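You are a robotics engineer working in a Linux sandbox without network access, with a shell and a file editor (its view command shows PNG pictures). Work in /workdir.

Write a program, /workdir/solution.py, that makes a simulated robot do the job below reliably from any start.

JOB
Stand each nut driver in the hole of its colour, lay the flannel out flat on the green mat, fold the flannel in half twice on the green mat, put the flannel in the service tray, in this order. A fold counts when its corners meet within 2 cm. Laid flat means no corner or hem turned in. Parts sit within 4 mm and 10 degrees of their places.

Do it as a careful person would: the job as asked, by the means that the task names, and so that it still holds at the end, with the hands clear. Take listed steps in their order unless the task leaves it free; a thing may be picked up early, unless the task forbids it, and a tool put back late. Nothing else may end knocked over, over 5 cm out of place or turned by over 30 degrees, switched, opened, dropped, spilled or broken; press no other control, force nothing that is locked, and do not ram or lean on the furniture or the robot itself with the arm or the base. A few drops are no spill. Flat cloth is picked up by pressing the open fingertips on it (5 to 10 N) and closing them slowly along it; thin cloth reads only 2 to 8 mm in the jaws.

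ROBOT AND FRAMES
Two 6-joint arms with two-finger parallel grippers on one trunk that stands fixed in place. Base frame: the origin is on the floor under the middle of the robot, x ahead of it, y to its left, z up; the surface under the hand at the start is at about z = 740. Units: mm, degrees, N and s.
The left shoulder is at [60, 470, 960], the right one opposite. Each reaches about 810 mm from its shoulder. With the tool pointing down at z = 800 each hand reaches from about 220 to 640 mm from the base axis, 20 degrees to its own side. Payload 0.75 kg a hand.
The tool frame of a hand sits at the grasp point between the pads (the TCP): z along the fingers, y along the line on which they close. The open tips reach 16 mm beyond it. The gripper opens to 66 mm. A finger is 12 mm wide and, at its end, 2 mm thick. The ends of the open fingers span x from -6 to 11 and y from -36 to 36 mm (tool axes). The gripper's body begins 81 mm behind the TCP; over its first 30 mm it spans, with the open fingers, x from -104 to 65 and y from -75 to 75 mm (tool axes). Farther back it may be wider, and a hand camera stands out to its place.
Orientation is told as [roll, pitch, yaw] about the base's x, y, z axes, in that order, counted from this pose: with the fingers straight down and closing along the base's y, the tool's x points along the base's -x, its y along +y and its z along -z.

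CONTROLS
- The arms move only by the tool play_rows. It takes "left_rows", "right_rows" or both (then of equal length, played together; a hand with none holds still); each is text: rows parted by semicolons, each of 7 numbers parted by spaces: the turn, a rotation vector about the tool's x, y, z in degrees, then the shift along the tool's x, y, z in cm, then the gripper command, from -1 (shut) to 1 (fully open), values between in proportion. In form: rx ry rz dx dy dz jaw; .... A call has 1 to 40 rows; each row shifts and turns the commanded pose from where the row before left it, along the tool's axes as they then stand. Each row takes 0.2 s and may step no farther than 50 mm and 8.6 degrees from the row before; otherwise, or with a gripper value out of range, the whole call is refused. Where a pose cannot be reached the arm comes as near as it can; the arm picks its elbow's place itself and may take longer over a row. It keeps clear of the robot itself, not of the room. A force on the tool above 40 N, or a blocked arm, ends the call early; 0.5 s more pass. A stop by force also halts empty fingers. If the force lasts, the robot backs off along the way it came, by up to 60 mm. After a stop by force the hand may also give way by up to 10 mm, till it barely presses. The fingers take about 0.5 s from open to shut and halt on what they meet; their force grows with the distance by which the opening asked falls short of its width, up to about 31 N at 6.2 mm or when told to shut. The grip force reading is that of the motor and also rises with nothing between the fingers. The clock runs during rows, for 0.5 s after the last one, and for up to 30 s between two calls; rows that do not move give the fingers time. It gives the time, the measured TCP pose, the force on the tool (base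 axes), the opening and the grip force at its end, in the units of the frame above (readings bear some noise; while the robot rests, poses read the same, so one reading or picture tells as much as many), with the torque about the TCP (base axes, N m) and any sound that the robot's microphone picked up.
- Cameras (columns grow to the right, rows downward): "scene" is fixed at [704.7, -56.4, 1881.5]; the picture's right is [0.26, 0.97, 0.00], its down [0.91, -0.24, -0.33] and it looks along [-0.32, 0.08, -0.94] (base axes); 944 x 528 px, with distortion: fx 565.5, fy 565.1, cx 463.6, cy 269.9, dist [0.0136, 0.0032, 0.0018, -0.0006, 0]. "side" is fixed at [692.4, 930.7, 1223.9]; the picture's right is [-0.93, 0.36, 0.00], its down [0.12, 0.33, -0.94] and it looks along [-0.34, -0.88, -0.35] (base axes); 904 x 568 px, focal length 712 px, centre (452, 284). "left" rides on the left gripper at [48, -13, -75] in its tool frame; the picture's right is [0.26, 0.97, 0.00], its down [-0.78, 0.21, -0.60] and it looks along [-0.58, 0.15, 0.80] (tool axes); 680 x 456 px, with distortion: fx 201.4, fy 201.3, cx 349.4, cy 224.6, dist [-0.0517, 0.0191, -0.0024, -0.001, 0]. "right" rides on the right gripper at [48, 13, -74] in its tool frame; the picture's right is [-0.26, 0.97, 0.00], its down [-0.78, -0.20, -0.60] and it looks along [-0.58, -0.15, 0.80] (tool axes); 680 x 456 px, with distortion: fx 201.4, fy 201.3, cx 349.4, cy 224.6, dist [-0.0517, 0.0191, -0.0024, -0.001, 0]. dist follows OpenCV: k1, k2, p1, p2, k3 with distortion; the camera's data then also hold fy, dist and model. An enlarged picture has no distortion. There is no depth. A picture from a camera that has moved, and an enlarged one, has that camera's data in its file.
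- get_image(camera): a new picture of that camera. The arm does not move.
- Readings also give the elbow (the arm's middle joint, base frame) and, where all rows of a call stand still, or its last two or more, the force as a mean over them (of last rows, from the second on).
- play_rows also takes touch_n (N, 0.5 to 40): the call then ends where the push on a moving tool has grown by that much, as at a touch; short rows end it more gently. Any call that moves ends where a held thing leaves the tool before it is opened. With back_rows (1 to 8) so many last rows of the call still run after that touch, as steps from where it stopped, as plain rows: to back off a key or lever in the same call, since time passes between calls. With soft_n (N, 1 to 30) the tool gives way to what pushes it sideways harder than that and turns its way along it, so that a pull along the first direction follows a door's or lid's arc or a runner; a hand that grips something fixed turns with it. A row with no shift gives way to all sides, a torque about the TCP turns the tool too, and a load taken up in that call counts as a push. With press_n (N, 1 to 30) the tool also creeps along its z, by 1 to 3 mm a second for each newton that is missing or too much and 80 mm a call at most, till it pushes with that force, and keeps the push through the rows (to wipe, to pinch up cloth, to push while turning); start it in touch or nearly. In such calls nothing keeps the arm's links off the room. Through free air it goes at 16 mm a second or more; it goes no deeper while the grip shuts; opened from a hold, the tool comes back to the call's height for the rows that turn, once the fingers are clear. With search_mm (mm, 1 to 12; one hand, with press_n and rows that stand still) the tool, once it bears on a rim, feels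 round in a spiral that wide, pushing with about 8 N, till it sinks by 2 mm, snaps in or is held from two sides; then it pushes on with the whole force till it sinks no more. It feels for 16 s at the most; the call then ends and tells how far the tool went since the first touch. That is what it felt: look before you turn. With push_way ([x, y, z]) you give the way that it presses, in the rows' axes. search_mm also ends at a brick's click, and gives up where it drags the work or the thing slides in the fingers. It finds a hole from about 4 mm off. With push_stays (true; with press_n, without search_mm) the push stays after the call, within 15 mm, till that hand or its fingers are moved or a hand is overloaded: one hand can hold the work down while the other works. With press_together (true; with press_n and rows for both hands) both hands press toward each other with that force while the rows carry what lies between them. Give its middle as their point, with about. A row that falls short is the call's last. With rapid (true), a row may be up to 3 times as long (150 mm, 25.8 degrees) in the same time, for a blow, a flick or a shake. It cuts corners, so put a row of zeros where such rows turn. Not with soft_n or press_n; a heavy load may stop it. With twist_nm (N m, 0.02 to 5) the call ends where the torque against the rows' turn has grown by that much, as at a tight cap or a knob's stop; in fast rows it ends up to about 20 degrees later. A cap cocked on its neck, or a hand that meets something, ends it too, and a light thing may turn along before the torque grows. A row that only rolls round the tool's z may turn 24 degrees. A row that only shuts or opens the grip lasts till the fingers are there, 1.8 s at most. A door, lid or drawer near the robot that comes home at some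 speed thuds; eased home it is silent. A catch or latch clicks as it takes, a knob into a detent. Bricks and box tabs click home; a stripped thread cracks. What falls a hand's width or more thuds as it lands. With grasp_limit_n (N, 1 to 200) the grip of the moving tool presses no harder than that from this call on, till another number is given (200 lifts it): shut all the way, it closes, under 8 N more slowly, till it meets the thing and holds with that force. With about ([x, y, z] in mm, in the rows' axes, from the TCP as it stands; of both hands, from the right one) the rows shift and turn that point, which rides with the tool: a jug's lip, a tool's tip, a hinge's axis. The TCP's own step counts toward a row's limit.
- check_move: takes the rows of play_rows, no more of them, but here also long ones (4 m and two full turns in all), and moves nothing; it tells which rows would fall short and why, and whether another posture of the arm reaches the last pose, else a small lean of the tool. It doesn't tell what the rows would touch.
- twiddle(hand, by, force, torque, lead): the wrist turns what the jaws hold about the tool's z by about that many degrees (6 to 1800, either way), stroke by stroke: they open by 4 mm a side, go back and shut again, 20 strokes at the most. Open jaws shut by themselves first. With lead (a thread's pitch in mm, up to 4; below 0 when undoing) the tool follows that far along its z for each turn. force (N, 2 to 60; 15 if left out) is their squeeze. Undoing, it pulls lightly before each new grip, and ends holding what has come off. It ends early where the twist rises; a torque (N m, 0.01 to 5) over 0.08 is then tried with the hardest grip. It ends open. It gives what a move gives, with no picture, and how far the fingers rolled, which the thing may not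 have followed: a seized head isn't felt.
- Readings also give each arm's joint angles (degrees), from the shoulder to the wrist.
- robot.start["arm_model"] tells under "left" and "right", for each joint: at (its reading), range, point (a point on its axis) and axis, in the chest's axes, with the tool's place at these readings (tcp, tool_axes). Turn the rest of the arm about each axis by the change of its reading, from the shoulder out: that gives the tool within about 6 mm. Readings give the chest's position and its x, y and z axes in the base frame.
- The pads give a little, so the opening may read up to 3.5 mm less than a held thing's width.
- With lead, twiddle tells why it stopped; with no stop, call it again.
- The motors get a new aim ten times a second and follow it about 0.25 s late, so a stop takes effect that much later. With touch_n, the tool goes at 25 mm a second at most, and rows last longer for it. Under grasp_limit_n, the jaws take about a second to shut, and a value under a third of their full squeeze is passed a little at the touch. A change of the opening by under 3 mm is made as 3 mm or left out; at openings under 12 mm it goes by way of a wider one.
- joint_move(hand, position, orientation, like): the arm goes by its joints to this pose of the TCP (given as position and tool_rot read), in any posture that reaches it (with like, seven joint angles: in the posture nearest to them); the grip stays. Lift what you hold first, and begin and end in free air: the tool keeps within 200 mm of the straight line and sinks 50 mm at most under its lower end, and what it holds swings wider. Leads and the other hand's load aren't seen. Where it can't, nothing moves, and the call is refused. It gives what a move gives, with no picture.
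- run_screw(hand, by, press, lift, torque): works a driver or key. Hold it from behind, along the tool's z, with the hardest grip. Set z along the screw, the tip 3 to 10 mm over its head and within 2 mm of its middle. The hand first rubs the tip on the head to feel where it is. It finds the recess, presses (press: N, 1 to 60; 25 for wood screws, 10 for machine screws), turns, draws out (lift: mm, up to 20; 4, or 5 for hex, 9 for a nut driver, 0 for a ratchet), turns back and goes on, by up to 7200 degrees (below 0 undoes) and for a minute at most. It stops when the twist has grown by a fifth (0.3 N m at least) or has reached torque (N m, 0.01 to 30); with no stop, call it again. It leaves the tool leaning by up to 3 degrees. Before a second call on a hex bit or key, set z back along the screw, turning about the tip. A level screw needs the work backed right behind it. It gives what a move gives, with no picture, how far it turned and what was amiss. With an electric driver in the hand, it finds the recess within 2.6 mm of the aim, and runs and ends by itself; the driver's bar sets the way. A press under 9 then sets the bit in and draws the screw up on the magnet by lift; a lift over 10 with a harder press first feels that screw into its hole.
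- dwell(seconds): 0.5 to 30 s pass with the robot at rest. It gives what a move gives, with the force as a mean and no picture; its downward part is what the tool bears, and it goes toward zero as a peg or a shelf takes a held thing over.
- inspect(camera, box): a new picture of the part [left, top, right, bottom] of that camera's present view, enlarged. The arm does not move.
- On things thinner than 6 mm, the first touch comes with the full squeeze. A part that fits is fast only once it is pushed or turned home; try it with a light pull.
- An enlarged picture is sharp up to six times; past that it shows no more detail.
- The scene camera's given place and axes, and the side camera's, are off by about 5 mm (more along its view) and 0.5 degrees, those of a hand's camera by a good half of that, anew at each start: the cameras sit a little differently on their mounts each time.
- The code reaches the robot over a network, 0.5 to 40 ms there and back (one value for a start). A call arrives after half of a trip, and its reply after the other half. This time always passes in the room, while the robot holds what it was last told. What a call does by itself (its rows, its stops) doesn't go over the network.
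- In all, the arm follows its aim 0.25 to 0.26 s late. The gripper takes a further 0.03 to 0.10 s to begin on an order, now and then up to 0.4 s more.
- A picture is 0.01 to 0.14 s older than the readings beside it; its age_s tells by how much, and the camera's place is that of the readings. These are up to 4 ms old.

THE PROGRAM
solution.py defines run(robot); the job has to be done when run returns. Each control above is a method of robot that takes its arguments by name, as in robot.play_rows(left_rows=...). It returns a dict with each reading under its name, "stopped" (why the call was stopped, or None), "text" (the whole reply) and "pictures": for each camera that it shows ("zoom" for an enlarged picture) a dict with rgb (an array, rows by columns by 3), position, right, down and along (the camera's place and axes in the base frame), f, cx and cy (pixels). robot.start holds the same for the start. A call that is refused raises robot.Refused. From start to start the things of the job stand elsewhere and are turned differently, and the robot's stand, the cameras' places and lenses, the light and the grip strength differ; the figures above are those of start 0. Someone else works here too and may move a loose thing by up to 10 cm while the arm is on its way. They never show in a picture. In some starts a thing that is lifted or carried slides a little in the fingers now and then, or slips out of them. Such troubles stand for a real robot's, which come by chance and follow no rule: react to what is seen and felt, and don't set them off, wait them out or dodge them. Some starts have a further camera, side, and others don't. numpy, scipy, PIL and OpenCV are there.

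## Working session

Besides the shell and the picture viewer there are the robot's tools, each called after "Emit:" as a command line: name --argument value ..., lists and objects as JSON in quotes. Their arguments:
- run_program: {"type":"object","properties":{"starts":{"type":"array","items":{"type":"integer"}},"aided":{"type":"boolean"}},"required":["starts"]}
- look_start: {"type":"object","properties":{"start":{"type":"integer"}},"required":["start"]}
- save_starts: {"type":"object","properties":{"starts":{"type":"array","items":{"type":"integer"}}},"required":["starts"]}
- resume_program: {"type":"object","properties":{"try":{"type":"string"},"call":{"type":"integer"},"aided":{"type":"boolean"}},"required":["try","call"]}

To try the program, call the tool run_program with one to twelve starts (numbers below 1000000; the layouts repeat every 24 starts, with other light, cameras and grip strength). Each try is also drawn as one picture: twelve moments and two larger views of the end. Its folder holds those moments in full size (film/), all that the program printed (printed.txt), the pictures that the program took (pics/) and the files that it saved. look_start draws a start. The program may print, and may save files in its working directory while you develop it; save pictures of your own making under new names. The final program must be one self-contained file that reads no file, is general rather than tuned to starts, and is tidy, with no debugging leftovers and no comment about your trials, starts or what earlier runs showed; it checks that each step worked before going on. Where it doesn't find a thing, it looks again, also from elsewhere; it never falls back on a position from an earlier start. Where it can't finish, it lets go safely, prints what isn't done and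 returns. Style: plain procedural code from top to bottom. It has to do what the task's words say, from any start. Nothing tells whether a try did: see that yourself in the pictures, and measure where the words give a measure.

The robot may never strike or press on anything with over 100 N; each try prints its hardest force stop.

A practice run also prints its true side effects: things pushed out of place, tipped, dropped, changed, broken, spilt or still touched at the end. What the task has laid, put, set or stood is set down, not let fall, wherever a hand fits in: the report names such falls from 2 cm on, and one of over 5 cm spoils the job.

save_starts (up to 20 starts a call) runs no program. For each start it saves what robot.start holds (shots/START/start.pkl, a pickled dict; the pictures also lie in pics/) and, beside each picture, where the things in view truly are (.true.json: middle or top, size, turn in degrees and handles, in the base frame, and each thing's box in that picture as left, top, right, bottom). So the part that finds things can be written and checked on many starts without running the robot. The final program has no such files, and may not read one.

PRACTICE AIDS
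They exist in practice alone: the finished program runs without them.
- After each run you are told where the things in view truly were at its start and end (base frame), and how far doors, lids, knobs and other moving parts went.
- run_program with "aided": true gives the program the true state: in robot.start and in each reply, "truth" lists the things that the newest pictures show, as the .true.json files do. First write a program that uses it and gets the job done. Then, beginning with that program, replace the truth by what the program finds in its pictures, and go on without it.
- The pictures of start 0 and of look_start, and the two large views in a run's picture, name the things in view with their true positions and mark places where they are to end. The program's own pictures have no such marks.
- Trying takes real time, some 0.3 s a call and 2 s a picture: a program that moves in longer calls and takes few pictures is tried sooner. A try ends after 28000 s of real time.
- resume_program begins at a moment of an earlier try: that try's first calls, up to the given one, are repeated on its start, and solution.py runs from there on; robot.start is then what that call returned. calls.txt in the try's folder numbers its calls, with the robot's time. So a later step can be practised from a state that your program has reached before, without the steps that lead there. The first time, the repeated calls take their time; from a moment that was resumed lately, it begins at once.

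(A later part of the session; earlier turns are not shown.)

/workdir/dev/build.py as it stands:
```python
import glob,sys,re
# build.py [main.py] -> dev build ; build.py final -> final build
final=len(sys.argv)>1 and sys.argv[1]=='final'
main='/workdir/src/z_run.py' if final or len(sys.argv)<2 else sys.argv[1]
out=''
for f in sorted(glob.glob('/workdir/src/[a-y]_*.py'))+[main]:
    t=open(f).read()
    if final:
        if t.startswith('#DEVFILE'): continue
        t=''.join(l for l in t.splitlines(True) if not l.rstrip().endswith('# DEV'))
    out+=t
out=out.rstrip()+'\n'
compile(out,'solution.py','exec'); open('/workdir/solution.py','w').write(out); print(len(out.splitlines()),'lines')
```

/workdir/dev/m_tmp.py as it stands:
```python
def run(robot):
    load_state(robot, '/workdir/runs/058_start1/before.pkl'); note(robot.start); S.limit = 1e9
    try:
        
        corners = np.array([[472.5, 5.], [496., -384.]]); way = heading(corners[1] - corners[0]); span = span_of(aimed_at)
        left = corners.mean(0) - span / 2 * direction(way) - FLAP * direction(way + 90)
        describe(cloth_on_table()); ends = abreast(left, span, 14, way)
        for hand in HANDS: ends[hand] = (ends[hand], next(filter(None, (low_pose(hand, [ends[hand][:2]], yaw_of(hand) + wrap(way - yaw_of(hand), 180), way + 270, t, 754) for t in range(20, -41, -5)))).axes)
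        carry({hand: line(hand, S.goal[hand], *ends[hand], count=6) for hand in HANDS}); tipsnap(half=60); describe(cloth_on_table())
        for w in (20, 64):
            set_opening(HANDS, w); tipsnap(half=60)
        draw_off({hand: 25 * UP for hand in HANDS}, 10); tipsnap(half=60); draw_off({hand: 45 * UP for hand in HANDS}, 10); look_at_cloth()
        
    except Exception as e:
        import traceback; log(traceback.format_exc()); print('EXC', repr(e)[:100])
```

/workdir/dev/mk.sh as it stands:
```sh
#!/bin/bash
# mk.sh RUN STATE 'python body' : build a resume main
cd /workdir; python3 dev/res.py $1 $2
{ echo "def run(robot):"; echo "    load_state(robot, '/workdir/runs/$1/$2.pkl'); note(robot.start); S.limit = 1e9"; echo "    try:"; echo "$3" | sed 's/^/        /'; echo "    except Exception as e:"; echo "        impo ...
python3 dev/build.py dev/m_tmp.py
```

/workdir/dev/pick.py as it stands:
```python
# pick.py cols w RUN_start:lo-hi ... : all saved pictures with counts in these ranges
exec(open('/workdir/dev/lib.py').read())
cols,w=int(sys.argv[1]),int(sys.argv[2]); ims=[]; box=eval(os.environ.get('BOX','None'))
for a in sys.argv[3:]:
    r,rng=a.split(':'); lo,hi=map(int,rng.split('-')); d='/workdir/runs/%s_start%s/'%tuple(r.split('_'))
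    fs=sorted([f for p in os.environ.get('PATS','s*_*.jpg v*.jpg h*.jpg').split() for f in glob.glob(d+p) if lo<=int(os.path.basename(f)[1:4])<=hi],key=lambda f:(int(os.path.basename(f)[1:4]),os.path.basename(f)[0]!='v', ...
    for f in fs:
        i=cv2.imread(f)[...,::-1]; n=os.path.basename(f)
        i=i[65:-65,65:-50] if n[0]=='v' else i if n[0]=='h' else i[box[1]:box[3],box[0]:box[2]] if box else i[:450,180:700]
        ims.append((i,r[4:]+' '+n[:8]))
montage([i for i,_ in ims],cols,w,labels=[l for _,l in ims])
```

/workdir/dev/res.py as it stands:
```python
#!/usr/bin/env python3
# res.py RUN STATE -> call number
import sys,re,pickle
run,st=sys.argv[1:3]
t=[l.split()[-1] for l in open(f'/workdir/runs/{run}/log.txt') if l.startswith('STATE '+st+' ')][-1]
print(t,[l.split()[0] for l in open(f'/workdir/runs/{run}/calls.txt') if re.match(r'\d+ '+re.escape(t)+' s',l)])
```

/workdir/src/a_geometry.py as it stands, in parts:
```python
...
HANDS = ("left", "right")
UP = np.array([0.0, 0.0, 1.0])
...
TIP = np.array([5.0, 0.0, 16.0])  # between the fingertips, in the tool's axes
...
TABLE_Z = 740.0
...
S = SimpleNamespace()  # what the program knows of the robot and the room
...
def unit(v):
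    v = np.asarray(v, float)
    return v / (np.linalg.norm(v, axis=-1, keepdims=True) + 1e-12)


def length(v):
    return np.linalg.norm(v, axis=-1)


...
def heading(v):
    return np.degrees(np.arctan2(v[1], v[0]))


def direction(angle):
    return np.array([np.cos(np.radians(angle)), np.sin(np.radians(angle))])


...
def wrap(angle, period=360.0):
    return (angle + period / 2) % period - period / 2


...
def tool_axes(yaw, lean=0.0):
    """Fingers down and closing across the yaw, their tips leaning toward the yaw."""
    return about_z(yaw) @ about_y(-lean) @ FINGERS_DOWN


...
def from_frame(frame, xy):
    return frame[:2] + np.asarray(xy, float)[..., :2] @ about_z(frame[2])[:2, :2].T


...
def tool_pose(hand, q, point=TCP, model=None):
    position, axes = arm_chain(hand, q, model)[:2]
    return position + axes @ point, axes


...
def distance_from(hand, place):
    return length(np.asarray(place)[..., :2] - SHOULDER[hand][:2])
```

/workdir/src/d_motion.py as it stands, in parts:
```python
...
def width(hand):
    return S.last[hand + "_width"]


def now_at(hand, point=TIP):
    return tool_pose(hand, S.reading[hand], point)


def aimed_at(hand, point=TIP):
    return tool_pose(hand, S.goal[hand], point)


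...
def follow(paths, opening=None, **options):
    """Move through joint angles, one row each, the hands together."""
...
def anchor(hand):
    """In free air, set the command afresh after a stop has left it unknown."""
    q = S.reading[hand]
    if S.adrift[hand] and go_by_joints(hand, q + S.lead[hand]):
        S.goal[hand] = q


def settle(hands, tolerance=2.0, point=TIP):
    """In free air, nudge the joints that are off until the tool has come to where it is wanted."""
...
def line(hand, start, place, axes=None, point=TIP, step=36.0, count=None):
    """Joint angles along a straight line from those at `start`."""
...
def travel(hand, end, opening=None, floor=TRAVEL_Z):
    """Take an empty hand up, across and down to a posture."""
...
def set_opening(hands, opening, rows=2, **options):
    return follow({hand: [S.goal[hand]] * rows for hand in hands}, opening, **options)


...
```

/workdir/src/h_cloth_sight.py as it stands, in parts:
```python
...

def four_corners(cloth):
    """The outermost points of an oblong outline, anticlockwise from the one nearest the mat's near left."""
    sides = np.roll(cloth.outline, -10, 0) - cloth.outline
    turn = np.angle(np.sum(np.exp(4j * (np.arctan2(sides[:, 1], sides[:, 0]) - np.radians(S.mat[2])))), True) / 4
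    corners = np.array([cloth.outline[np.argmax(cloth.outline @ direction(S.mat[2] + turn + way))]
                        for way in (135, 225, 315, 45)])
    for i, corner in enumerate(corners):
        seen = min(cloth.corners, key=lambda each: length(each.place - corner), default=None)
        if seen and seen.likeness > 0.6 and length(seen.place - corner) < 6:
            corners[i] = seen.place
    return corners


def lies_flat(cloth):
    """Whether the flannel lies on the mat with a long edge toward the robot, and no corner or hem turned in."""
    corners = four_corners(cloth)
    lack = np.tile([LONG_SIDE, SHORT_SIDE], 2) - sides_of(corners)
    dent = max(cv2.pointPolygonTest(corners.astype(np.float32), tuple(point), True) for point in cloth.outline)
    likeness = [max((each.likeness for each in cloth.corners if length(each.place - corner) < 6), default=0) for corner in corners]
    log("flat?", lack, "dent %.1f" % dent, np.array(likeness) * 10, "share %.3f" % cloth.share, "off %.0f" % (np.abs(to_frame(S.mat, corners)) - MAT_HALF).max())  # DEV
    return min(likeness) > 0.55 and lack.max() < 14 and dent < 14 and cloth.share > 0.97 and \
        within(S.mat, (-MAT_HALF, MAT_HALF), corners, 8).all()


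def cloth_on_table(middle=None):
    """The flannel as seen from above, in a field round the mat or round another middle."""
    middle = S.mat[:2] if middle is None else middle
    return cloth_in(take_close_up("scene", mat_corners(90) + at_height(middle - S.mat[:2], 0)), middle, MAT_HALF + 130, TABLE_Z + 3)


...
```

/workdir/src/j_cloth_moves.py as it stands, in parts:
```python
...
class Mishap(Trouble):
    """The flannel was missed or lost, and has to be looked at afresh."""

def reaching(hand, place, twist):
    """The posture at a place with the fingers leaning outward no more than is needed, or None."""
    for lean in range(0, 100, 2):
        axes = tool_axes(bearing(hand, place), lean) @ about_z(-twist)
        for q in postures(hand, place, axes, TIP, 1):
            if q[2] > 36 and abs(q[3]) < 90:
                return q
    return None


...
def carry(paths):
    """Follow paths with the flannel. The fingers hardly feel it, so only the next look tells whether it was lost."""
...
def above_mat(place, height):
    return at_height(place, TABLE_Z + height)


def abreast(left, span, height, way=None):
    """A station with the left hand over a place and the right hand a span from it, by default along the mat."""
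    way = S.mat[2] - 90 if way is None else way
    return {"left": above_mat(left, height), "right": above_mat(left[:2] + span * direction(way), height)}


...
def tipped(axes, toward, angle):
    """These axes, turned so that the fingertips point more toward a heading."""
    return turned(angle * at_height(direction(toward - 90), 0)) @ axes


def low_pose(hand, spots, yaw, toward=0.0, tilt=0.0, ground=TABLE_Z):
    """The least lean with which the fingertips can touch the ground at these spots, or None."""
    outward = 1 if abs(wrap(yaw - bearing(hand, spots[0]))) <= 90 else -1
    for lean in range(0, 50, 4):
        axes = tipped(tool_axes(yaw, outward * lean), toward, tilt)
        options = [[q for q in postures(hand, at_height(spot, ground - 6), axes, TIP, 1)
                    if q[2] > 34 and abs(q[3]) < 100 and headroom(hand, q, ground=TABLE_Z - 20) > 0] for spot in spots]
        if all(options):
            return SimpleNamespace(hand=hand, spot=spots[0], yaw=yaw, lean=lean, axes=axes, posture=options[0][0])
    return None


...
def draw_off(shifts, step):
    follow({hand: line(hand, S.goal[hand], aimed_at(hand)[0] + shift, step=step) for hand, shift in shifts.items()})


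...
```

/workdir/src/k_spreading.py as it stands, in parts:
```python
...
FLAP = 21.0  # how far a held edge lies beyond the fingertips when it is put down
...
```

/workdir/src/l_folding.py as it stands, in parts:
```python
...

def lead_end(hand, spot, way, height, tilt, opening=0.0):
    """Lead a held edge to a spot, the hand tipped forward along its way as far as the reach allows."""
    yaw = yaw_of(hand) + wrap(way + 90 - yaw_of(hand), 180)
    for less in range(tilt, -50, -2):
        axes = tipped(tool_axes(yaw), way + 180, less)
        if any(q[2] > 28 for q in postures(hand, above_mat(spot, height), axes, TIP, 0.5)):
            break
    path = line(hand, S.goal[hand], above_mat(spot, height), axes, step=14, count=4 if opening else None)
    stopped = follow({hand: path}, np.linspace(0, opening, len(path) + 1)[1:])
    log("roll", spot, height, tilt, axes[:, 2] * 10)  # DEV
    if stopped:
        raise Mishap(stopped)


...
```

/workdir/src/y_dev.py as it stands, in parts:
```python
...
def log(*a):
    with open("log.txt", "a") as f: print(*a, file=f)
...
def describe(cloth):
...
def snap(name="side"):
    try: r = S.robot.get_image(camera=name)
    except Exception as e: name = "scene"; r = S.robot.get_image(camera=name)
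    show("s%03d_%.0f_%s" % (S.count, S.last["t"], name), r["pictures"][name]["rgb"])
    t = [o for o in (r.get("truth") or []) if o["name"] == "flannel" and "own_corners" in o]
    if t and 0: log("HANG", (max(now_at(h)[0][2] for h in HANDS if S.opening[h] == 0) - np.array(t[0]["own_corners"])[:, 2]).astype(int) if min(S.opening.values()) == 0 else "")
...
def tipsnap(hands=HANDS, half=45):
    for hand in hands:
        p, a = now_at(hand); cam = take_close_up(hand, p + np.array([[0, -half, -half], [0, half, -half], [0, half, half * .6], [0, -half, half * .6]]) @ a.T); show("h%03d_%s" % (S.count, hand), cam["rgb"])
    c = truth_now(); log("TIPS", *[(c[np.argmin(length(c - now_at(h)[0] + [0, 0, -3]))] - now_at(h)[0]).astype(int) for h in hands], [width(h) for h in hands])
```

```bash
cd /workdir; cat src/b_cameras.py src/e_survey.py; sed -n 1,400p src/g_standing.py | tail -50
```

```text
# ---------------------------------------------------------------- cameras

def project(camera, points):
    d = np.asarray(points, float) - camera["position"]
    depth = np.maximum(d @ camera["along"], 1e-3)
    x, y = d @ camera["right"] / depth, d @ camera["down"] / depth
    k = camera.get("dist")
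    if k is not None:
        r2 = np.minimum(x * x + y * y, 9.0)
        gain = 1 + k[0] * r2 + k[1] * r2 ** 2 + k[4] * r2 ** 3
        x, y = (x * gain + 2 * k[2] * x * y + k[3] * (r2 + 2 * x * x),
                y * gain + k[2] * (r2 + 2 * y * y) + 2 * k[3] * x * y)
    return np.stack([camera["cx"] + camera["f"] * x,
                     camera["cy"] + camera.get("fy", camera["f"]) * y], -1)


def sight_lines(camera, pixels):
    lens = np.array([[camera["f"], 0, camera["cx"]],
                     [0, camera.get("fy", camera["f"]), camera["cy"]], [0, 0, 1]])
    dist = np.zeros(5) if camera.get("dist") is None else np.asarray(camera["dist"], float)
    xy = cv2.undistortPointsIter(np.asarray(pixels, float).reshape(-1, 1, 2), lens, dist,
                                 None, None, (3, 30, 1e-6)).reshape(-1, 2)
    return unit(xy[:, :1] * camera["right"] + xy[:, 1:] * camera["down"] + camera["along"])


def meet_level(origin, rays, z):
    """Where sight lines meet a level plane; those that miss it end far away."""
    return origin + rays * ((origin[2] - z) / np.maximum(-rays[..., 2:], 1e-3))


def in_picture(camera, points, border=2):
    pixels = project(camera, points)
    height, width = camera["rgb"].shape[:2]
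    return np.all((pixels > border) & (pixels < np.array([width, height]) - 1 - border), -1)


def sample(image, pixels):
    grid = np.clip(np.asarray(pixels, np.float32), -9, 9999)
    values = cv2.remap(image, grid.reshape(len(grid), -1, 2), None, cv2.INTER_LINEAR)
    return values.reshape(grid.shape[:-1] + image.shape[2:])


def top_view(camera, centre, half, z, cell=1.0):
    """The picture laid on a level plane: colours, places and validity, indexed by x, y."""
    half = np.broadcast_to(half, 2)
    xs, ys = (centre[i] + np.arange(-half[i], half[i] + cell / 2, cell) for i in (0, 1))
    places = at_height(np.stack(np.meshgrid(xs, ys, indexing="ij"), -1), z)
    image = camera["rgb"].astype(np.float32)
    blur = 0.4 * cell * camera["f"] / length(at_height(centre, z) - camera["position"])
    if blur > 0.5:
        image = cv2.GaussianBlur(image, (0, 0), blur)
    return sample(image, project(camera, places)), places[..., :2], in_picture(camera, places)


def tint(rgb):
    """Red and blue against green, on a log scale: free of the brightness."""
    level = np.log(np.asarray(rgb, np.float32) + 8)
    return np.stack([level[..., 0] - level[..., 1], level[..., 2] - level[..., 1]], -1)


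def shifted(camera, rotation, shift):
    moved = dict(camera, position=rotation @ camera["position"] + shift)
    for key in ("right", "down", "along"):
        moved[key] = rotation @ camera[key]
    return moved


def camera_error(name, reading, model, mount):
    """The rigid motion from a camera's given pose to its true one."""
    if name not in HANDS:
        rotation, given = turned(mount[3:]), S.lens[name]["position"]
        return rotation, given + mount[:3] - rotation @ given
    given, given_axes = tool_pose(name, reading, S.lens[name]["position"], AS_READ)
    place, axes = tool_pose(name, reading, S.lens[name]["position"] + mount[:3], model)
    rotation = axes @ turned(mount[3:]) @ given_axes.T
    return rotation, place - rotation @ given


def corrected(name, picture, reading):
    return shifted(picture, *camera_error(name, reading, S.model.get(name), S.mount[name]))


def camera_at(name, q=None):
    """A camera as it truly stands, with its arm at these joint angles."""
    if name not in HANDS:
        return corrected(name, S.lens[name], None)
    place, axes = tool_pose(name, q, TCP, AS_READ)
    return corrected(name, shifted(S.lens[name], axes, place), q)


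def take_picture(name):
    picture = S.robot.get_image(camera=name)["pictures"][name]
    record(name, corrected(name, picture, S.reading.get(name)))  # DEV
    return corrected(name, picture, S.reading.get(name))


def take_close_up(name, points):
    """An enlarged picture that holds these points, as far as the camera sees them."""
    camera = camera_at(name, S.reading.get(name))
    size = np.array(camera["rgb"].shape[1::-1], float)
    pixels = np.clip(project(camera, points), 0, size)
    low, high = pixels.min(0), pixels.max(0)
    half = np.maximum((high - low) / 2, size / 14)
    middle = np.clip((low + high) / 2, half, size - half)
    box = [int(round(v)) for v in np.r_[middle - half, middle + half]]
    reply = S.robot.inspect(camera=name, box=box)
    S.truth = reply.get("truth")  # DEV
    record(name + "z", corrected(name, reply["pictures"]["zoom"], S.reading.get(name)))  # DEV
    return corrected(name, reply["pictures"]["zoom"], S.reading.get(name))


def square_round(centre, half, z):
    return at_height(centre[:2] + half * np.array([[-1, -1], [1, -1], [1, 1], [-1, 1]]), z)


# ---------------------------------------------------------------- getting to know the workplace

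# Where a hand looks from: distance, turn of the arm, height, turn of the tool, lean.
MAT_VIEWS = ((330, -14, 900, 45, 0), (500, -8, 960, -50, 20), (420, 4, 890, -65, 0),
             (560, 6, 900, 55, 15), (300, 14, 980, -20, 0), (450, 14, 930, 75, 0))
RAIL_VIEWS = ((-110, -70, 930, 25, 5), (-70, 0, 900, -10, 15), (-110, 70, 930, -35, 5))


def add_view(views, name):
    picture = S.robot.get_image(camera=name)["pictures"][name]
    views.append(SimpleNamespace(name=name, picture=picture, reading=S.reading.get(name), rings={}))


def look_from(views, hand, place, yaw, lean):
    """Take a calibration picture from this place or, if it is too far, from nearer by."""
    home = SHOULDER[hand][:2]
    for share in (1.0, 0.92, 0.84, 0.76):
        xy = np.clip(home + share * (place[:2] - home), [250, -620], [900, 480])
        options = postures(hand, at_height(xy, place[2]), tool_axes(yaw, lean), margin=3)
        if options:
            travel(hand, max(options, key=lambda q: q[4]), floor=880)
            settle([hand], 8.0)
            add_view(views, hand)
            return


def survey():
    """Find the mat and the holes, and calibrate arms and cameras on them."""
    everywhere = square_round(np.array([480.0, 0.0]), 300, TABLE_Z)
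    views = []
    for hand in HANDS:
        anchor(hand)
    park(HANDS, everywhere)
    for _ in range(3):
        camera = take_picture("scene")
        S.mat = find_mat(camera)
        rings = np.array([middle for middle, _ in find_rings(camera, [550, 0], (400, 750))])
        if S.mat is not None and in_one_row(rings).sum() >= 3:
            break
        park(HANDS, everywhere + [-100, 0, 0])
    else:
        raise Trouble("the mat or the tray is not to be seen")
    S.tray = tray_frame(rings[in_one_row(rings)])
    park(HANDS, mat_corners())
    add_view(views, "scene")
    for attempt in range(3):
        for hand in HANDS:
            middle = np.clip(bearing(hand, S.mat), -52, 52)
            for reach, turn, z, yaw, lean in MAT_VIEWS:
                place = SHOULDER[hand][:2] + (reach - 25 * attempt) * direction(middle + turn)
                look_from(views, hand, at_height(place, z + 25 * attempt), middle + turn + yaw, lean)
            for x, y, z, yaw, lean in RAIL_VIEWS if distance_from(hand, S.tray) < 850 else ():
                place = from_frame(S.tray, [x - 25 * attempt, y])
                look_from(views, hand, at_height(place, z), S.tray[2] + yaw, lean)
            park([hand], everywhere)
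        sight_mat(views)
        fit_model(views)
        sight_mat(views)
        sight_holes(views)
        miss = fit_model(views)
        log("survey", "miss %.2f" % miss, S.mat, S.holes, S.model, S.mount, S.lag)  # DEV
        if S.holes and miss < 0.6:
            S.tray = tray_frame(np.array(list(S.holes.values())))
            return
    raise Trouble("the holes were not found, or the cameras could not be calibrated")


        log("tried", height, now_at(hand, grip.tip)[0] - aimed_at(hand, grip.tip)[0])  # DEV
        if height < -9.5:
            return True
        take_close_up(hand, square_round(hole, 26, RAIL_Z))  # DEV
        grip.tip, tries = grip.tip + 0.6 * (height + 1) * grip.way, tries + 1
        if tries == 3:
            break
    return False


def stand_driver(colour, grip):
    """Stand a held driver in its hole and let go; returns whether it was let go in the hole."""
    hand, hole = grip.hand, S.holes[colour]
    plan = plan_standing(hand, hole, grip.tip, grip.way, S.goal[hand])
    if plan is None:
        return False
    axes, before = tool_pose(hand, plan[1])[1], at_height(hole - 50 * direction(S.tray[2]), RAIL_Z + 35)
    if not carry_driver(grip, line(hand, plan[1], before, axes, grip.tip)[-1]):
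        return False
    move(hand, at_height(hole, RAIL_Z + 22), axes, grip.tip, 12)
    if enter_hole(grip, hole, axes):
        move(hand, at_height(aimed_at(hand, grip.tip)[0], RAIL_Z - HOLE_DEPTH + 3), axes, grip.tip, 6)
        tip = now_at(hand, grip.tip)[0]
        log("deep", tip - at_height(hole, RAIL_Z), tip - aimed_at(hand, grip.tip)[0])  # DEV
        take_close_up(hand, square_round(hole, 30, RAIL_Z))  # DEV
        if tip[2] < RAIL_Z - HOLE_DEPTH + 14 and length(tip - aimed_at(hand, grip.tip)[0]) < 11:
            set_opening([hand], 40.0)
            move(hand, aimed_at(hand)[0] - 55 * axes[:, 2], step=15)
            S.standing.add(colour)
            return True
    move(hand, at_height(aimed_at(hand, grip.tip)[0], RAIL_Z + 30), axes, grip.tip, 8)
    anchor(hand)
    move(hand, before, axes, grip.tip, 12)
    return False


def stand_drivers():
    look_for_drivers()
    for _ in range(5):
        for colour in COLOURS:
            grip = colour not in S.standing and pick_up_driver(colour)
            if grip and not (grip.stands and stand_driver(colour, grip)):
                log("FAILED", colour, width(grip.hand))  # DEV
                if holds_driver(grip.hand):
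                    lay_driver(colour, grip)
                look_for_drivers()
        if len(S.standing) == len(COLOURS):
            return
```

```bash
cd /workdir; cp src/l_folding.py dev/l_folding_prev.py
python3 - <<'E'
import re
p='src/j_cloth_moves.py'; t=open(p).read()
t=t.replace('''def reaching(hand, place, twist):
    """The posture at a place with the fingers leaning outward no more than is needed, or None."""
    for lean in range(0, 100, 2):''','''def reaching(hand, place, twist, least=0):
    """The posture at a place with the fingers leaning outward no more than is needed, or None."""
    for lean in range(least, 100, 2):''')
open(p,'w').write(t)
p='src/l_folding.py'; t=open(p).read()
t=t.replace('''def lead_end(''','''def turn_strip(strip, pivot=75.0, lever=215.0):
    """Press on the once folded flannel with both hands, and swing its right end away from the robot."""
    near_left, near_right, far_right, far_left = four_corners(strip)
    way = heading(near_right + far_right - near_left - far_left)
    first = (near_left + far_left) / 2 + pivot * direction(way)
    last = from_frame(S.mat, [max(-183, 220 - S.mat[0]) + pivot, min(130, -40 - S.mat[1])])
    turn = wrap(S.mat[2] - way)
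    while distance_from("right", last + lever * direction(way + turn)) > 700:
        turn -= 3
    log("turn", first, last, way, turn)  # DEV
    paths = {hand: [] for hand in HANDS}
    for share in np.linspace(0, 1, 28):
        spot = first + share * (last - first) + np.sin(np.pi * share) * 25 * direction(S.mat[2] - 35)
        places = spot, spot + (lever + 8 * min(1, 8 * share)) * direction(way + share * turn)
        for hand, place in zip(HANDS, places):
            paths[hand].append(reaching(hand, above_mat(place, 2), 70 * (share - 0.5), 24))
    for hand in HANDS:
        travel(hand, line(hand, paths[hand][0], tool_pose(hand, paths[hand][0], TIP)[0] + 30 * UP)[-1], 0.0, TABLE_Z + 100)
    settle(HANDS, 2.5)
    follow({hand: line(hand, S.goal[hand], *tool_pose(hand, paths[hand][0], TIP), count=4) for hand in HANDS})
    snap()  # DEV
    follow({hand: paths[hand][:1] * 3 + paths[hand] for hand in HANDS}, press_n=3.0)
    log(S.last["text"][:600]); snap()  # DEV
    draw_off({hand: 60 * UP for hand in HANDS}, 12)


def lead_end(''',1)
open(p,'w').write(t)
E
dev/mk.sh 053_start5 fold1 'strip = look_at_cloth(); turn_strip(strip); look_at_cloth(); tell("turned"); save_state("turned")'
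```

```text
253.9 ['162', '163']
2315 lines
```

Emit:
resume_program --try "runs/053_start5" --call 163 --aided true

```text
start 5: the program ran to its end; ended at 286 s after 17 calls; force stops 0; side effects: none; picture: runs/060_start5/film.png
truly, at the start (base frame, mm): service tray middle [513.0, 232.0, 769.0], turned -90.0 degrees; red nut driver middle [494.0, 163.0, 756.0], turned -90.0 degrees; orange nut driver middle [493.0, 347.0, 756.0], turned -90.0 degrees; yellow nut driver middle [493.0, 117.0, 756.0], turned -90.0 degrees; green nut driver middle [493.0, 255.0, 756.0], turned -90.0 degrees; blue nut driver middle [494.0, 301.0, 756.0], turned -90.0 degrees; black nut driver middle [493.0, 209.0, 756.0], turned -90.0 degrees; flannel middle [542.0, -197.0, 764.0], its own corners [[618.0, -202.0, 741.0], [539.0, -300.0, 741.0], [455.0, -277.0, 743.0], [613.0, -91.0, 741.0]], 19% lying open; green mat top [540.0, -178.0, 740.0], turned -90.0 degrees; service tray top [492.0, 232.0, 746.0], turned -90.0 degrees
truly, at the end (base frame, mm): service tray middle [513.0, 233.0, 769.0], turned -90.0 degrees; red nut driver middle [494.0, 164.0, 756.0], turned -90.0 degrees; orange nut driver middle [494.0, 348.0, 756.0], turned -90.0 degrees; yellow nut driver middle [494.0, 118.0, 756.0], turned -90.0 degrees; green nut driver middle [494.0, 256.0, 756.0], turned -90.0 degrees; blue nut driver middle [494.0, 302.0, 756.0], turned -90.0 degrees; black nut driver middle [494.0, 209.0, 756.0], turned -90.0 degrees; flannel middle [560.0, -75.0, 742.0], its own corners [[385.0, 43.0, 741.0], [765.0, -42.0, 741.0], [769.0, -35.0, 742.0], [390.0, 38.0, 758.0]], 51% lying open; green mat top [540.0, -178.0, 740.0], turned -90.0 degrees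; service tray top [492.0, 233.0, 746.0], turned -90.0 degrees; folded blue work t-shirt middle [564.0, 571.0, 769.0], turned -89.0 degrees; folded blue work t-shirt middle [581.0, 576.0, 749.0], turned -91.0 degrees
```

```bash
cd /workdir; cut -c1-330 runs/060_start5/log.txt; python3 dev/pick.py 4 440 060_5:0-200
```

```text
   pic c021_scenez
TRUTH [[522, 64, 741], [530, -326, 741], [529, -332, 745], [519, 57, 758]] {'top_z': 758.0, 'lies_open': 0.51}
cloth share 0.51 [(366, -343, 95, 1.0), (525, -338, 97, 0.98), (526, 58, 100, 0.51), (357, 58, 99, 0.62)]
turn [440.8 -17.9] [431.1 -52. ] -89.21553947472277 79.74605327054155
[   4  259.2] n21  | l [439.3 -17.8 770.4] e[-1.5  0.1 -1.6] q[-52  50  66   1  41  36] F[ 1 -2  3] w0.0 g25 
[   6  262.7] n13  | r [ 442.8 -233.6  771.8] e[-0.9 -0.7 -0.2] q[ 31  25 117   4  13  29] F[1 2 2] w0.0 g23 
[   6  263.4] n1  | l [439.8 -18.3 770. ] e[-1.  -0.4 -2. ] q[-52  51  66   1  41  36] F[-3  3 -2] w0.0 g25 
[   8  264.7] n4  | l [440.3 -18.9 743.3] e[-0.5 -1.   1.3] q[-52  54  66   1  38  36] F[-7 10  3] w0.0 g25 | r [ 444.6 -232.5  744.4] e[0.9 0.4 2.4] q[ 31  30 117   5   8  29] F[-6 -3  8] w0.0 g24 
[  24  271.6] n31 {'press_n': 3.0} | l [452.2 -60.6 742.6] e[21.1 -8.5  0.6] q[-53  61  51   0  43 -33] F[10 -9  6] w0.0 g25 | r [656.2 -96.1 744.4] e[ 5.2 -7.3  2.4] q[ 32  67  44   1  32 -37] F[-1 -3  6] w0.0 g24 
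t: 271.6
left_position: [456.3, -49.6, 756.1]
left_tool_rot: [-14.0, -20.9, -17.4]
left_ft_force: [10.2, -8.8, 5.8]
left_moment: [0.01, 0.03, -0.03]
left_width: 0.0
left_grasp_force: 25.2
left_joint angles: [52.7, 61.4, 0.0, 51.0, -0.2, 42.7, 32.8]
left_elbow: [237.1, 238.0, 1051.1]
right_position: [652.5, -94.1, 762.6]
right_tool_rot: [-24.3, -29.4, 75.6]
right_ft_force: [-1.4, -2.7, 6.3]
right_moment: [0.0, 0.13, -0.11]
right_width: 0.0
right_grasp_force: 23.9
right_joint angles: [32.3, 66.5, 0.0, 43.7, 0.9, 32.4, -37.5]
right_elbow: [313.0, -309.9, 1024.9]
left joints allow a turn about the
[  28  273.3] n6  | l [436.6 -58.7 776.8] e[-15.6   1.9 -25.7] q[-54  55  56   1  44 -35] F[ 5 -5 -5] w0.0 g26 | r [647.3 -92.5 787. ] e[ -8.9   3.6 -17.4] q[ 33  61  46   0  37 -36] F[ 8  5 -5] w0.0 g23 
[  29  274.6] n4  | l [435.9 -57.7 888.5] e[-16.3   2.9 -26.5] q[-54  48  49   1  59 -35] F[-1  0 -4] w0.0 g25 
[  29  275.4] n0 {'joints': 1} | l [435.4 -58.1 889.8] e[-16.8   2.5 -25.2] q[-54  48  49   1  59 -35] F[-3  4 -4] w0.0 g25 
[  32  280.1] n21  | l [250.2 469.3 996.7] e[ 0.2 -0.7  6.7] q[  0 -31 128   0  84   1] F[4 0 3] w0.0 g25 
[  32  281.4] n4  | r [649.8 -90.6 894.3] e[ -6.5   5.4 -20.7] q[ 33  56  35   0  53 -37] F[ 1  1 -4] w0.0 g24 
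[  33  282.1] n0 {'joints': 1} | r [650.  -91.3 890.7] e[ -6.3   4.8 -24.3] q[ 33  56  36   0  53 -37] F[10  7  1] w0.0 g24 
[  35  286.2] n18  | r [ 247.7 -469.9  990.2] e[-2.3  0.1  0.2] q[  0 -32 130   2  80  -3] F[4 0 1] w0.0 g24 
   pic c022_scenez
TRUTH [[385, 43, 741], [765, -42, 741], [769, -35, 742], [390, 38, 758]] {'top_z': 758.0, 'lies_open': 0.51}
cloth share 0.50 [(733, -205, 100, 1.0), (768, -42, 94, 1.0), (387, 40, 97, 0.68), (345, -120, 94, 0.74)]
   pic c023_scenez
TRUTH turned [[385, 43, 741], [765, -42, 741], [769, -35, 742], [390, 38, 758]] 3d 392 xy 392 [758.0]
STATE turned t 286.2
```

View /workdir/dev/v.jpg

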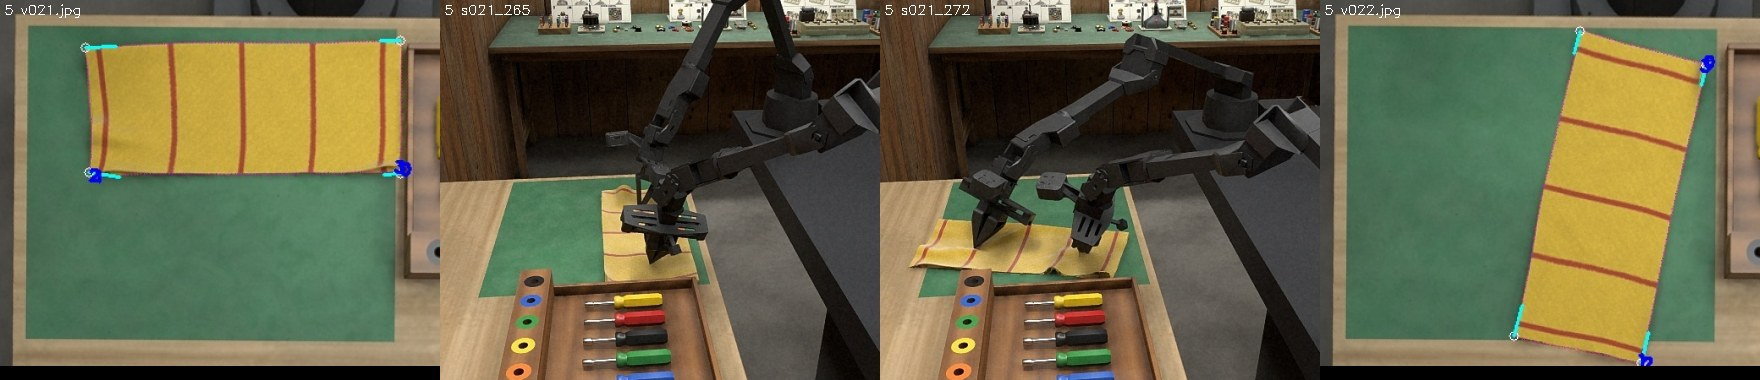

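```bash
cd /workdir
python3 - <<'E'
p='src/j_cloth_moves.py'; t=open(p).read()
t=t.replace('''def low_pose(hand, spots, yaw, toward=0.0, tilt=0.0, ground=TABLE_Z):''','''def low_pose(hand, spots, yaw, toward=0.0, tilt=0.0, ground=TABLE_Z, least=0):''')
t=t.replace('''    for lean in range(0, 50, 4):
        axes = tipped(tool_axes(yaw, outward * lean), toward, tilt)''','''    for lean in range(least, 50, 4):
        axes = tipped(tool_axes(yaw, outward * lean), toward, tilt)''')
open(p,'w').write(t)
p='src/l_folding.py'; t=open(p).read()
t=t.replace('''def lead_end(''','''def scoop(cloth, edges, inward, tilt, least, opening=44.0, depth=38.0):
    """With both hands at once, take all layers of an edge at these places."""
    c, s = direction(tilt)
    plans = {}
    for hand, edge in edges.items():
        spots = [edge + inset * direction(inward) for inset in (opening / 2 * c - 7, depth)]
        plans[hand] = low_pose(hand, spots, inward + (-90 if hand == "left" else 90), inward, tilt, least=least)
        if not plans[hand]:
            raise Mishap("the edge is out of reach")
        plans[hand].end = spots[1]
    for hand, plan in plans.items():
        travel(hand, line(hand, plan.posture, above_mat(plan.spot, 45))[-1], opening, TABLE_Z + 100)
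    settle(HANDS, 2.0)
    follow({hand: line(hand, S.goal[hand], above_mat(plan.spot, opening / 2 * s + 3), count=6) for hand, plan in plans.items()})
    tipsnap(half=60)  # DEV
    paths = {hand: line(hand, S.goal[hand], above_mat(plan.end, 3), count=8) for hand, plan in plans.items()}
    down = sum(plan.axes.T @ -UP for plan in plans.values())
    follow({hand: [S.goal[hand]] * 2 + path + path[-1:] for hand, path in paths.items()}, np.r_[opening, np.linspace(opening, 0, 9), 0],
           press_n=7.0, push_way=list(unit(down)))
    log("scoop", [(plan.lean, plan.end, now_at(hand)[0], width(hand)) for hand, plan in plans.items()])  # DEV
    draw_off({hand: 25 * UP for hand in HANDS}, 8)
    for hand in HANDS:
        anchor(hand)
    tipsnap(half=60)  # DEV


def far_edge(way, size):
    """The left and right corner of the edge that lies farthest along a heading."""
    cloth = cloth_on_table()
    describe(cloth)  # DEV
    corners = cloth and np.array([outermost(cloth, way + side) for side in (45, -45)])
    if cloth is None or abs(length(corners[1] - corners[0]) - size) > 22:
        raise Mishap("the far edge of the flannel is not to be seen")
    return corners


def lead_edge(left, span, way, height, tilt, least):
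    """Lead a held edge, tipped forward as far as the reach allows, with the left hand to a place."""
    poses = {}
    for hand, end in abreast(left, span, height, way - 90).items():
        yaw = way + (-90 if hand == "left" else 90)
        options = (low_pose(hand, [end[:2]], yaw, way + 180, less, end[2] + 2, least) for less in range(tilt, -41, -5))
        pose = next(filter(None, options), None)
        poses[hand] = (end, pose.axes if pose else None)
        log("lead edge", hand, end, pose and pose.lean, pose and pose.axes[:, 2] * 10)  # DEV
    count = max(len(line(hand, S.goal[hand], *poses[hand], step=14)) for hand in HANDS)
    carry({hand: line(hand, S.goal[hand], *poses[hand], count=count) for hand in HANDS})


def fold_strip(strip, tilt=10, opening=44.0, depth=38.0, insets=(28, 18), flap=FLAP):
    near_left, near_right, far_right, far_left = four_corners(strip)
    way, size = heading(far_left + far_right - near_left - near_right), length(far_left - far_right)
    along = unit(near_right - near_left)
    scoop(strip, {"left": near_left + insets[0] * along, "right": near_right - insets[1] * along}, way, tilt, 32, opening, depth)
    span = length(near_right - near_left) - sum(insets)
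    left = from_frame(S.mat, [max(-215, 215 - S.mat[0]), 214 - insets[0]])
    lead_edge((aimed_at("left")[0][:2] + left) / 2, span, (way + S.mat[2]) / 2, 110, 0, 32)
    lead_edge(left, span, S.mat[2], 188, 0, 32)
    way = S.mat[2]
    snap()  # DEV
    for short, height, lean in ((100, 110, 0), (45, 55, 10), (0, 16, 20)):
        corners = far_edge(way, size)
        way = heading(corners[1] - corners[0]) + 90
        left = corners[0] + insets[0] * direction(way - 90) - flap * direction(way)
        log("far corners", corners.ravel(), "left", left)  # DEV
        lead_edge(left - short * direction(way), span, way, height, lean, 32)
        snap()  # DEV
    tipsnap(half=60)  # DEV
    set_opening(HANDS, 20.0)
    set_opening(HANDS, 64.0)
    draw_off({hand: 60 * UP for hand in HANDS}, 12)
    tipsnap(half=60)  # DEV


def lead_end(''',1)
open(p,'w').write(t)
p='src/h_cloth_sight.py'; t=open(p).read()
old=t[t.index("def four_corners"):t.index("def lies_flat")]
t=t.replace(old,'''def outermost(cloth, way):
    """The corner of the outline that lies farthest along a heading."""
    place = cloth.outline[np.argmax(cloth.outline @ direction(way))]
    seen = min(cloth.corners, key=lambda corner: length(corner.place - place), default=None)
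    return seen.place if seen and seen.likeness > 0.6 and length(seen.place - place) < 6 else place


def four_corners(cloth):
    """The corners of an oblong outline, anticlockwise from the one nearest the mat's near left."""
    sides = np.roll(cloth.outline, -10, 0) - cloth.outline
    turn = np.angle(np.sum(np.exp(4j * (np.arctan2(sides[:, 1], sides[:, 0]) - np.radians(S.mat[2])))), True) / 4
    return np.array([outermost(cloth, S.mat[2] + turn + way) for way in (135, 225, 315, 45)])


''')
t=t.replace("return min(likeness) > 0.55 and lack.max() < 14 and dent < 14 and cloth.share > 0.97 and","return min(likeness) > 0.55 and lack.max() < 20 and dent < 16 and cloth.share > 0.98 and")
open(p,'w').write(t)
E
dev/mk.sh 060_start5 turned 'strip = look_at_cloth(); fold_strip(strip); look_at_cloth(); tell("fold2"); save_state("fold2"); zsnap(square_round(true_corners().mean(0), 110, 750))'
```

```text
286.2 ['178', '179']
2390 lines
```

Emit:
resume_program --try "runs/060_start5" --call 179 --aided true

```text
start 5: the program ran to its end; ended at 336 s after 43 calls; force stops 0; side effects: none; picture: runs/061_start5/film.png
truly, at the start (base frame, mm): service tray middle [513.0, 232.0, 769.0], turned -90.0 degrees; red nut driver middle [494.0, 163.0, 756.0], turned -90.0 degrees; orange nut driver middle [493.0, 347.0, 756.0], turned -90.0 degrees; yellow nut driver middle [493.0, 117.0, 756.0], turned -90.0 degrees; green nut driver middle [493.0, 255.0, 756.0], turned -90.0 degrees; blue nut driver middle [494.0, 301.0, 756.0], turned -90.0 degrees; black nut driver middle [493.0, 209.0, 756.0], turned -90.0 degrees; flannel middle [542.0, -197.0, 764.0], its own corners [[618.0, -202.0, 741.0], [539.0, -300.0, 741.0], [455.0, -277.0,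 743.0], [613.0, -91.0, 741.0]], 19% lying open; green mat top [540.0, -178.0, 740.0], turned -90.0 degrees; service tray top [492.0, 232.0, 746.0], turned -90.0 degrees
truly, at the end (base frame, mm): service tray middle [513.0, 233.0, 769.0], turned -90.0 degrees; red nut driver middle [494.0, 164.0, 756.0], turned -90.0 degrees; orange nut driver middle [494.0, 348.0, 756.0], turned -90.0 degrees; yellow nut driver middle [494.0, 118.0, 756.0], turned -90.0 degrees; green nut driver middle [494.0, 256.0, 756.0], turned -90.0 degrees; blue nut driver middle [494.0, 302.0, 756.0], turned -90.0 degrees; black nut driver middle [494.0, 209.0, 756.0], turned -90.0 degrees; flannel middle [506.0, -70.0, 746.0], its own corners [[441.0, -176.0, 741.0], [610.0, 13.0, 741.0], [614.0, 18.0, 741.0], [607.0, 17.0, 748.0]], 27% lying open; green mat top [540.0, -178.0, 740.0], turned -90.0 degrees; service tray top [492.0, 233.0, 746.0], turned -90.0 degrees; folded blue work t-shirt middle [564.0, 571.0, 769.0], turned -89.0 degrees; folded blue work t-shirt middle [581.0, 576.0, 749.0], turned -91.0 degrees
```

```bash
cd /workdir; grep -av "pic c" runs/061_start5/log.txt | cut -c1-260; python3 dev/pick.py 6 310 061_5:0-200
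```

```text
TRUTH [[385, 43, 741], [765, -42, 741], [769, -35, 742], [390, 38, 758]] {'top_z': 758.0, 'lies_open': 0.51}
cloth share 0.50 [(733, -205, 100, 1.0), (767, -42, 94, 1.0), (390, 43, 97, 0.69), (345, -120, 94, 0.73)]
[  35  291.9] n22  | l [396.7  12.6 787.6] e[-0.3  0.1  2.6] q[-46  40  87 -41  35  92] F[ 1 -1  4] w44.2 g0 
[  38  297.7] n25  | r [ 362.  -106.3  782. ] e[-2.1 -0.2 -3. ] q[ 47  25 120 -78  -9  45] F[-4 -3  5] w43.9 g0 
[  38  298.4] n1  | r [ 363.1 -107.3  781.8] e[-1.  -1.2 -3.2] q[ 47  25 120 -83  -9  49] F[ 0  0 -3] w43.9 g0 
[  39  299.4] n1  | r [ 363.7 -105.4  783.5] e[-0.4  0.7 -1.5] q[ 47  25 120 -83  -9  49] F[ 2  3 -3] w43.9 g0 
[  40  301.2] n6  | l [399.5  10.3 750.9] e[ 2.5 -2.2  4.1] q[-46  45  87 -46  31  98] F[-3  4  4] w44.2 g0 | r [ 363.9 -106.5  748.1] e[-0.2 -0.5  1.3] q[ 46  31 119 -61 -11  28] F[-5 -6  9] w44.1 g1 
TIPS [-9 27  7] [ 26 144   9] [44.2, 44.1]
[  49  304.0] n11 {'press_n': 7.0} | l [420.2  -0.3 743.2] e[ 0.4 -7.7  0.2] q[-45  49  80 -44  34  97] F[-8  6  8] w4.2 g8 | r [ 387.5 -105.1  745.2] e[0.6 6.  2.2] q[ 44  33 115 -69 -12  33] F[-7 -4  9] w6.0 g20 
scoop [(32, array([419.8,   7.4]), array([420.2,  -0.3, 743.2]), 4.2), (32, array([ 386.9, -111.1]), array([ 387.5, -105.1,  745.2]), 6.0)]
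[  53  305.8] n4  | l [418.6   4.6 756.7] e[ -1.6   4.9 -11.5] q[-44  47  81 -44  35  97] F[ 6 -7 -5] w1.3 g32 | r [ 384.6 -110.7  758.3] e[ -3.   -5.7 -11.9] q[ 43  31 117 -72 -12  35] F[ 4  5 -7] w1.6 g32 
[  55  306.5] n0 {'joints': 1} | l [418.3   4.7 756.7] e[ -1.9   5.  -11.5] q[-44  47  81 -44  35  97] F[ 5 -5 -5] w1.3 g32 
[  57  307.3] n0 {'joints': 1} | r [ 383.8 -110.8  758.1] e[ -3.8  -5.7 -12.1] q[ 43  31 117 -73 -12  36] F[ 4  4 -3] w1.6 g32 
TIPS [ 5 26 15] [ 40 141  13] [1.3, 1.6]
lead edge left [371.6   4.7 850. ] 32 [-0.6 -5.3 -8.5]
lead edge right [ 357.7 -117.5  850. ] 32 [ 0.6  5.3 -8.5]
[  64  309.5] n8  | l [370.1   1.4 848.8] e[-1.5 -3.3 -1.2] q[-48  35  83 -34  47  71] F[ 3 -3 -4] w1.3 g32 | r [ 355.6 -118.5  846.4] e[-2.1 -1.1 -3.6] q[  40   17  114 -135  -33   99] F[ 0  2 -6] w1.6 g32 
lead edge left [324.5   4.8 928. ] 32 [-0.  -5.3 -8.5]
lead edge right [ 323.5 -118.1  928. ] 32 [ 0.   5.3 -8.5]
[  68  311.4] n7  | l [322.3   2.2 927.9] e[-2.3 -2.6 -0.1] q[-53  22  89 -26  48  54] F[ 7 -9 -1] w1.3 g32 | r [ 321.4 -120.2  924.3] e[-2.2 -2.1 -3.7] q[  43    6  112 -145  -45  109] F[ 1  1 -5] w1.6 g33 
TRUTH [[288, -140, 769], [612, 12, 741], [615, 19, 742], [326, 29, 942]] {'top_z': 942.0, 'lies_open': 0.38}
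cloth share 0.50 [(229, -135, 91, 0.76), (603, -151, 104, 1.0), (616, 13, 91, 1.0), (229, 53, 103, 0.96)]
far corners [ 616.    13.2  603.2 -151.4] left [592.9 -13.1]
lead edge left [493.2  -5.3 850. ] 32 [-0.4 -5.3 -8.5]
lead edge right [ 483.6 -127.9  850. ] 32 [ 0.4  5.3 -8.5]
[  78  314.9] n14  | l [488.5  -7.6 848.7] e[-4.8 -2.2 -1.3] q[-40  54  46 -28  65  65] F[-13   9   0] w1.3 g32 | r [ 480.1 -127.6  847.8] e[-3.6  0.3 -2.2] q[  29   33   86 -142  -49   99] F[-8 -2  2] w1.6 g32 
TRUTH [[376, -156, 741], [612, 12, 741], [615, 19, 742], [494, 21, 862]] {'top_z': 862.0, 'lies_open': 0.32}
cloth share 0.27 [(358, -81, 106, 0.31), (415, -133, 90, 0.3), (452, -146, 126, 0.21), (603, -152, 102, 1.0), (616, 13, 91, 1.0), (465, 34, 34, 0.22), (428, 30, 20, 0.0), (367, -15, 104, 0.43)]
far corners [ 616.3   12.7  603.3 -152.5] left [593.2 -13.6]
lead edge left [548.3 -10.1 795. ] 32 [ 1.8 -5.5 -8.2]
lead edge right [ 538.7 -132.6  795. ] 32 [-1.1  5.4 -8.4]
[  84  316.7] n6  | l [545.3 -13.  794.8] e[-3.  -3.  -0.2] q[-39  62  43 -24  49  73] F[-10   8   2] w1.3 g32 | r [ 536.3 -133.2  791.3] e[-2.3 -0.6 -3.7] q[  24   53   61 -142  -64  102] F[-11  -4   2] w1.6 g32 
TRUTH [[393, -160, 741], [612, 12, 741], [615, 19, 742], [547, 16, 808]] {'top_z': 808.0, 'lies_open': 0.3}
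cloth share 0.24 [(390, -162, 97, 1.0), (475, -158, 101, 0.59), (536, -146, 115, 0.22), (604, -153, 102, 1.0), (617, 13, 91, 1.0), (539, 18, 138, 0.0), (494, 24, 41, 0.0), (467, 11, 124, 0.29), (393, -3, 37, 0.0), (376, -104, 142, 0.0)]
far corners [ 616.6   12.6  604.4 -152.6] left [593.6 -13.8]
lead edge left [593.6 -13.8 756. ] None None
lead edge right [ 584.5 -136.4  756. ] 36 [-1.  6. -8.]
[  90  318.4] n5  | l [592.6 -16.7 756.2] e[-0.9 -3.   0.1] q[-38  69  39 -27  35  77] F[ 3 -2  2] w1.3 g32 | r [ 581.6 -136.2  751.4] e[-2.9  0.2 -4.6] q[  21   67   41 -139  -69  101] F[-14  -5   3] w1.6 g32 
TIPS [-1 30 10] [-146  -32  -10] [1.3, 1.6]
[  95  320.0] n2  | l [592.6 -16.6 755.7] e[-0.9 -2.9 -0.4] q[-38  69  39 -27  35  77] F[-2  2  1] w20.2 g0 | r [ 584.4 -137.   751.7] e[-0.1 -0.6 -4.3] q[  21   67   41 -139  -69  102] F[5 2 2] w19.6 g0 
[  98  321.3] n2  | l [595.4 -16.8 758.7] e[ 1.9 -3.   2.7] q[-38  69  39 -27  35  77] F[ 1 -1  1] w64.2 g0 | r [ 583.  -136.2  750. ] e[-1.5  0.2 -6. ] q[  21   67   42 -138  -69  101] F[2 1 3] w63.6 g0 
[ 101  323.1] n6  | l [591.5 -13.8 807.8] e[-2.  -0.  -8.3] q[-38  63  41 -24  39  74] F[ 4 -3 -4] w64.5 g0 | r [ 583.1 -140.5  803.2] e[ -1.4  -4.1 -12.8] q[  21   61   42 -140  -73  105] F[13  5 -3] w63.9 g0 
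TIPS [ 15  30 -59] [-142  -35  -62] [64.5, 63.9]
[ 105  327.9] n21  | l [252.4 468.  995.1] e[ 2.4 -2.   5.1] q[  0 -31 128   0  83   1] F[4 0 3] w64.5 g0 
[ 109  335.8] n37  | r [ 248.  -470.9  992.3] e[-2.  -0.9  2.3] q[  0 -32 129   1  81  -3] F[5 2 2] w63.9 g0 
TRUTH [[441, -176, 741], [610, 13, 741], [614, 18, 741], [607, 17, 748]] {'top_z': 774.0, 'lies_open': 0.27}
cloth share 0.28 [(417, -145, 138, 0.0), (438, -178, 97, 0.84), (615, -153, 98, 1.0), (615, 13, 93, 0.47), (425, 19, 132, 0.0), (402, -11, 132, 0.0)]
TRUTH fold2 [[441, -176, 741], [610, 13, 741], [614, 18, 741], [607, 17, 748]] 3d 260 xy 260 [774.0]
STATE fold2 t 335.8
```

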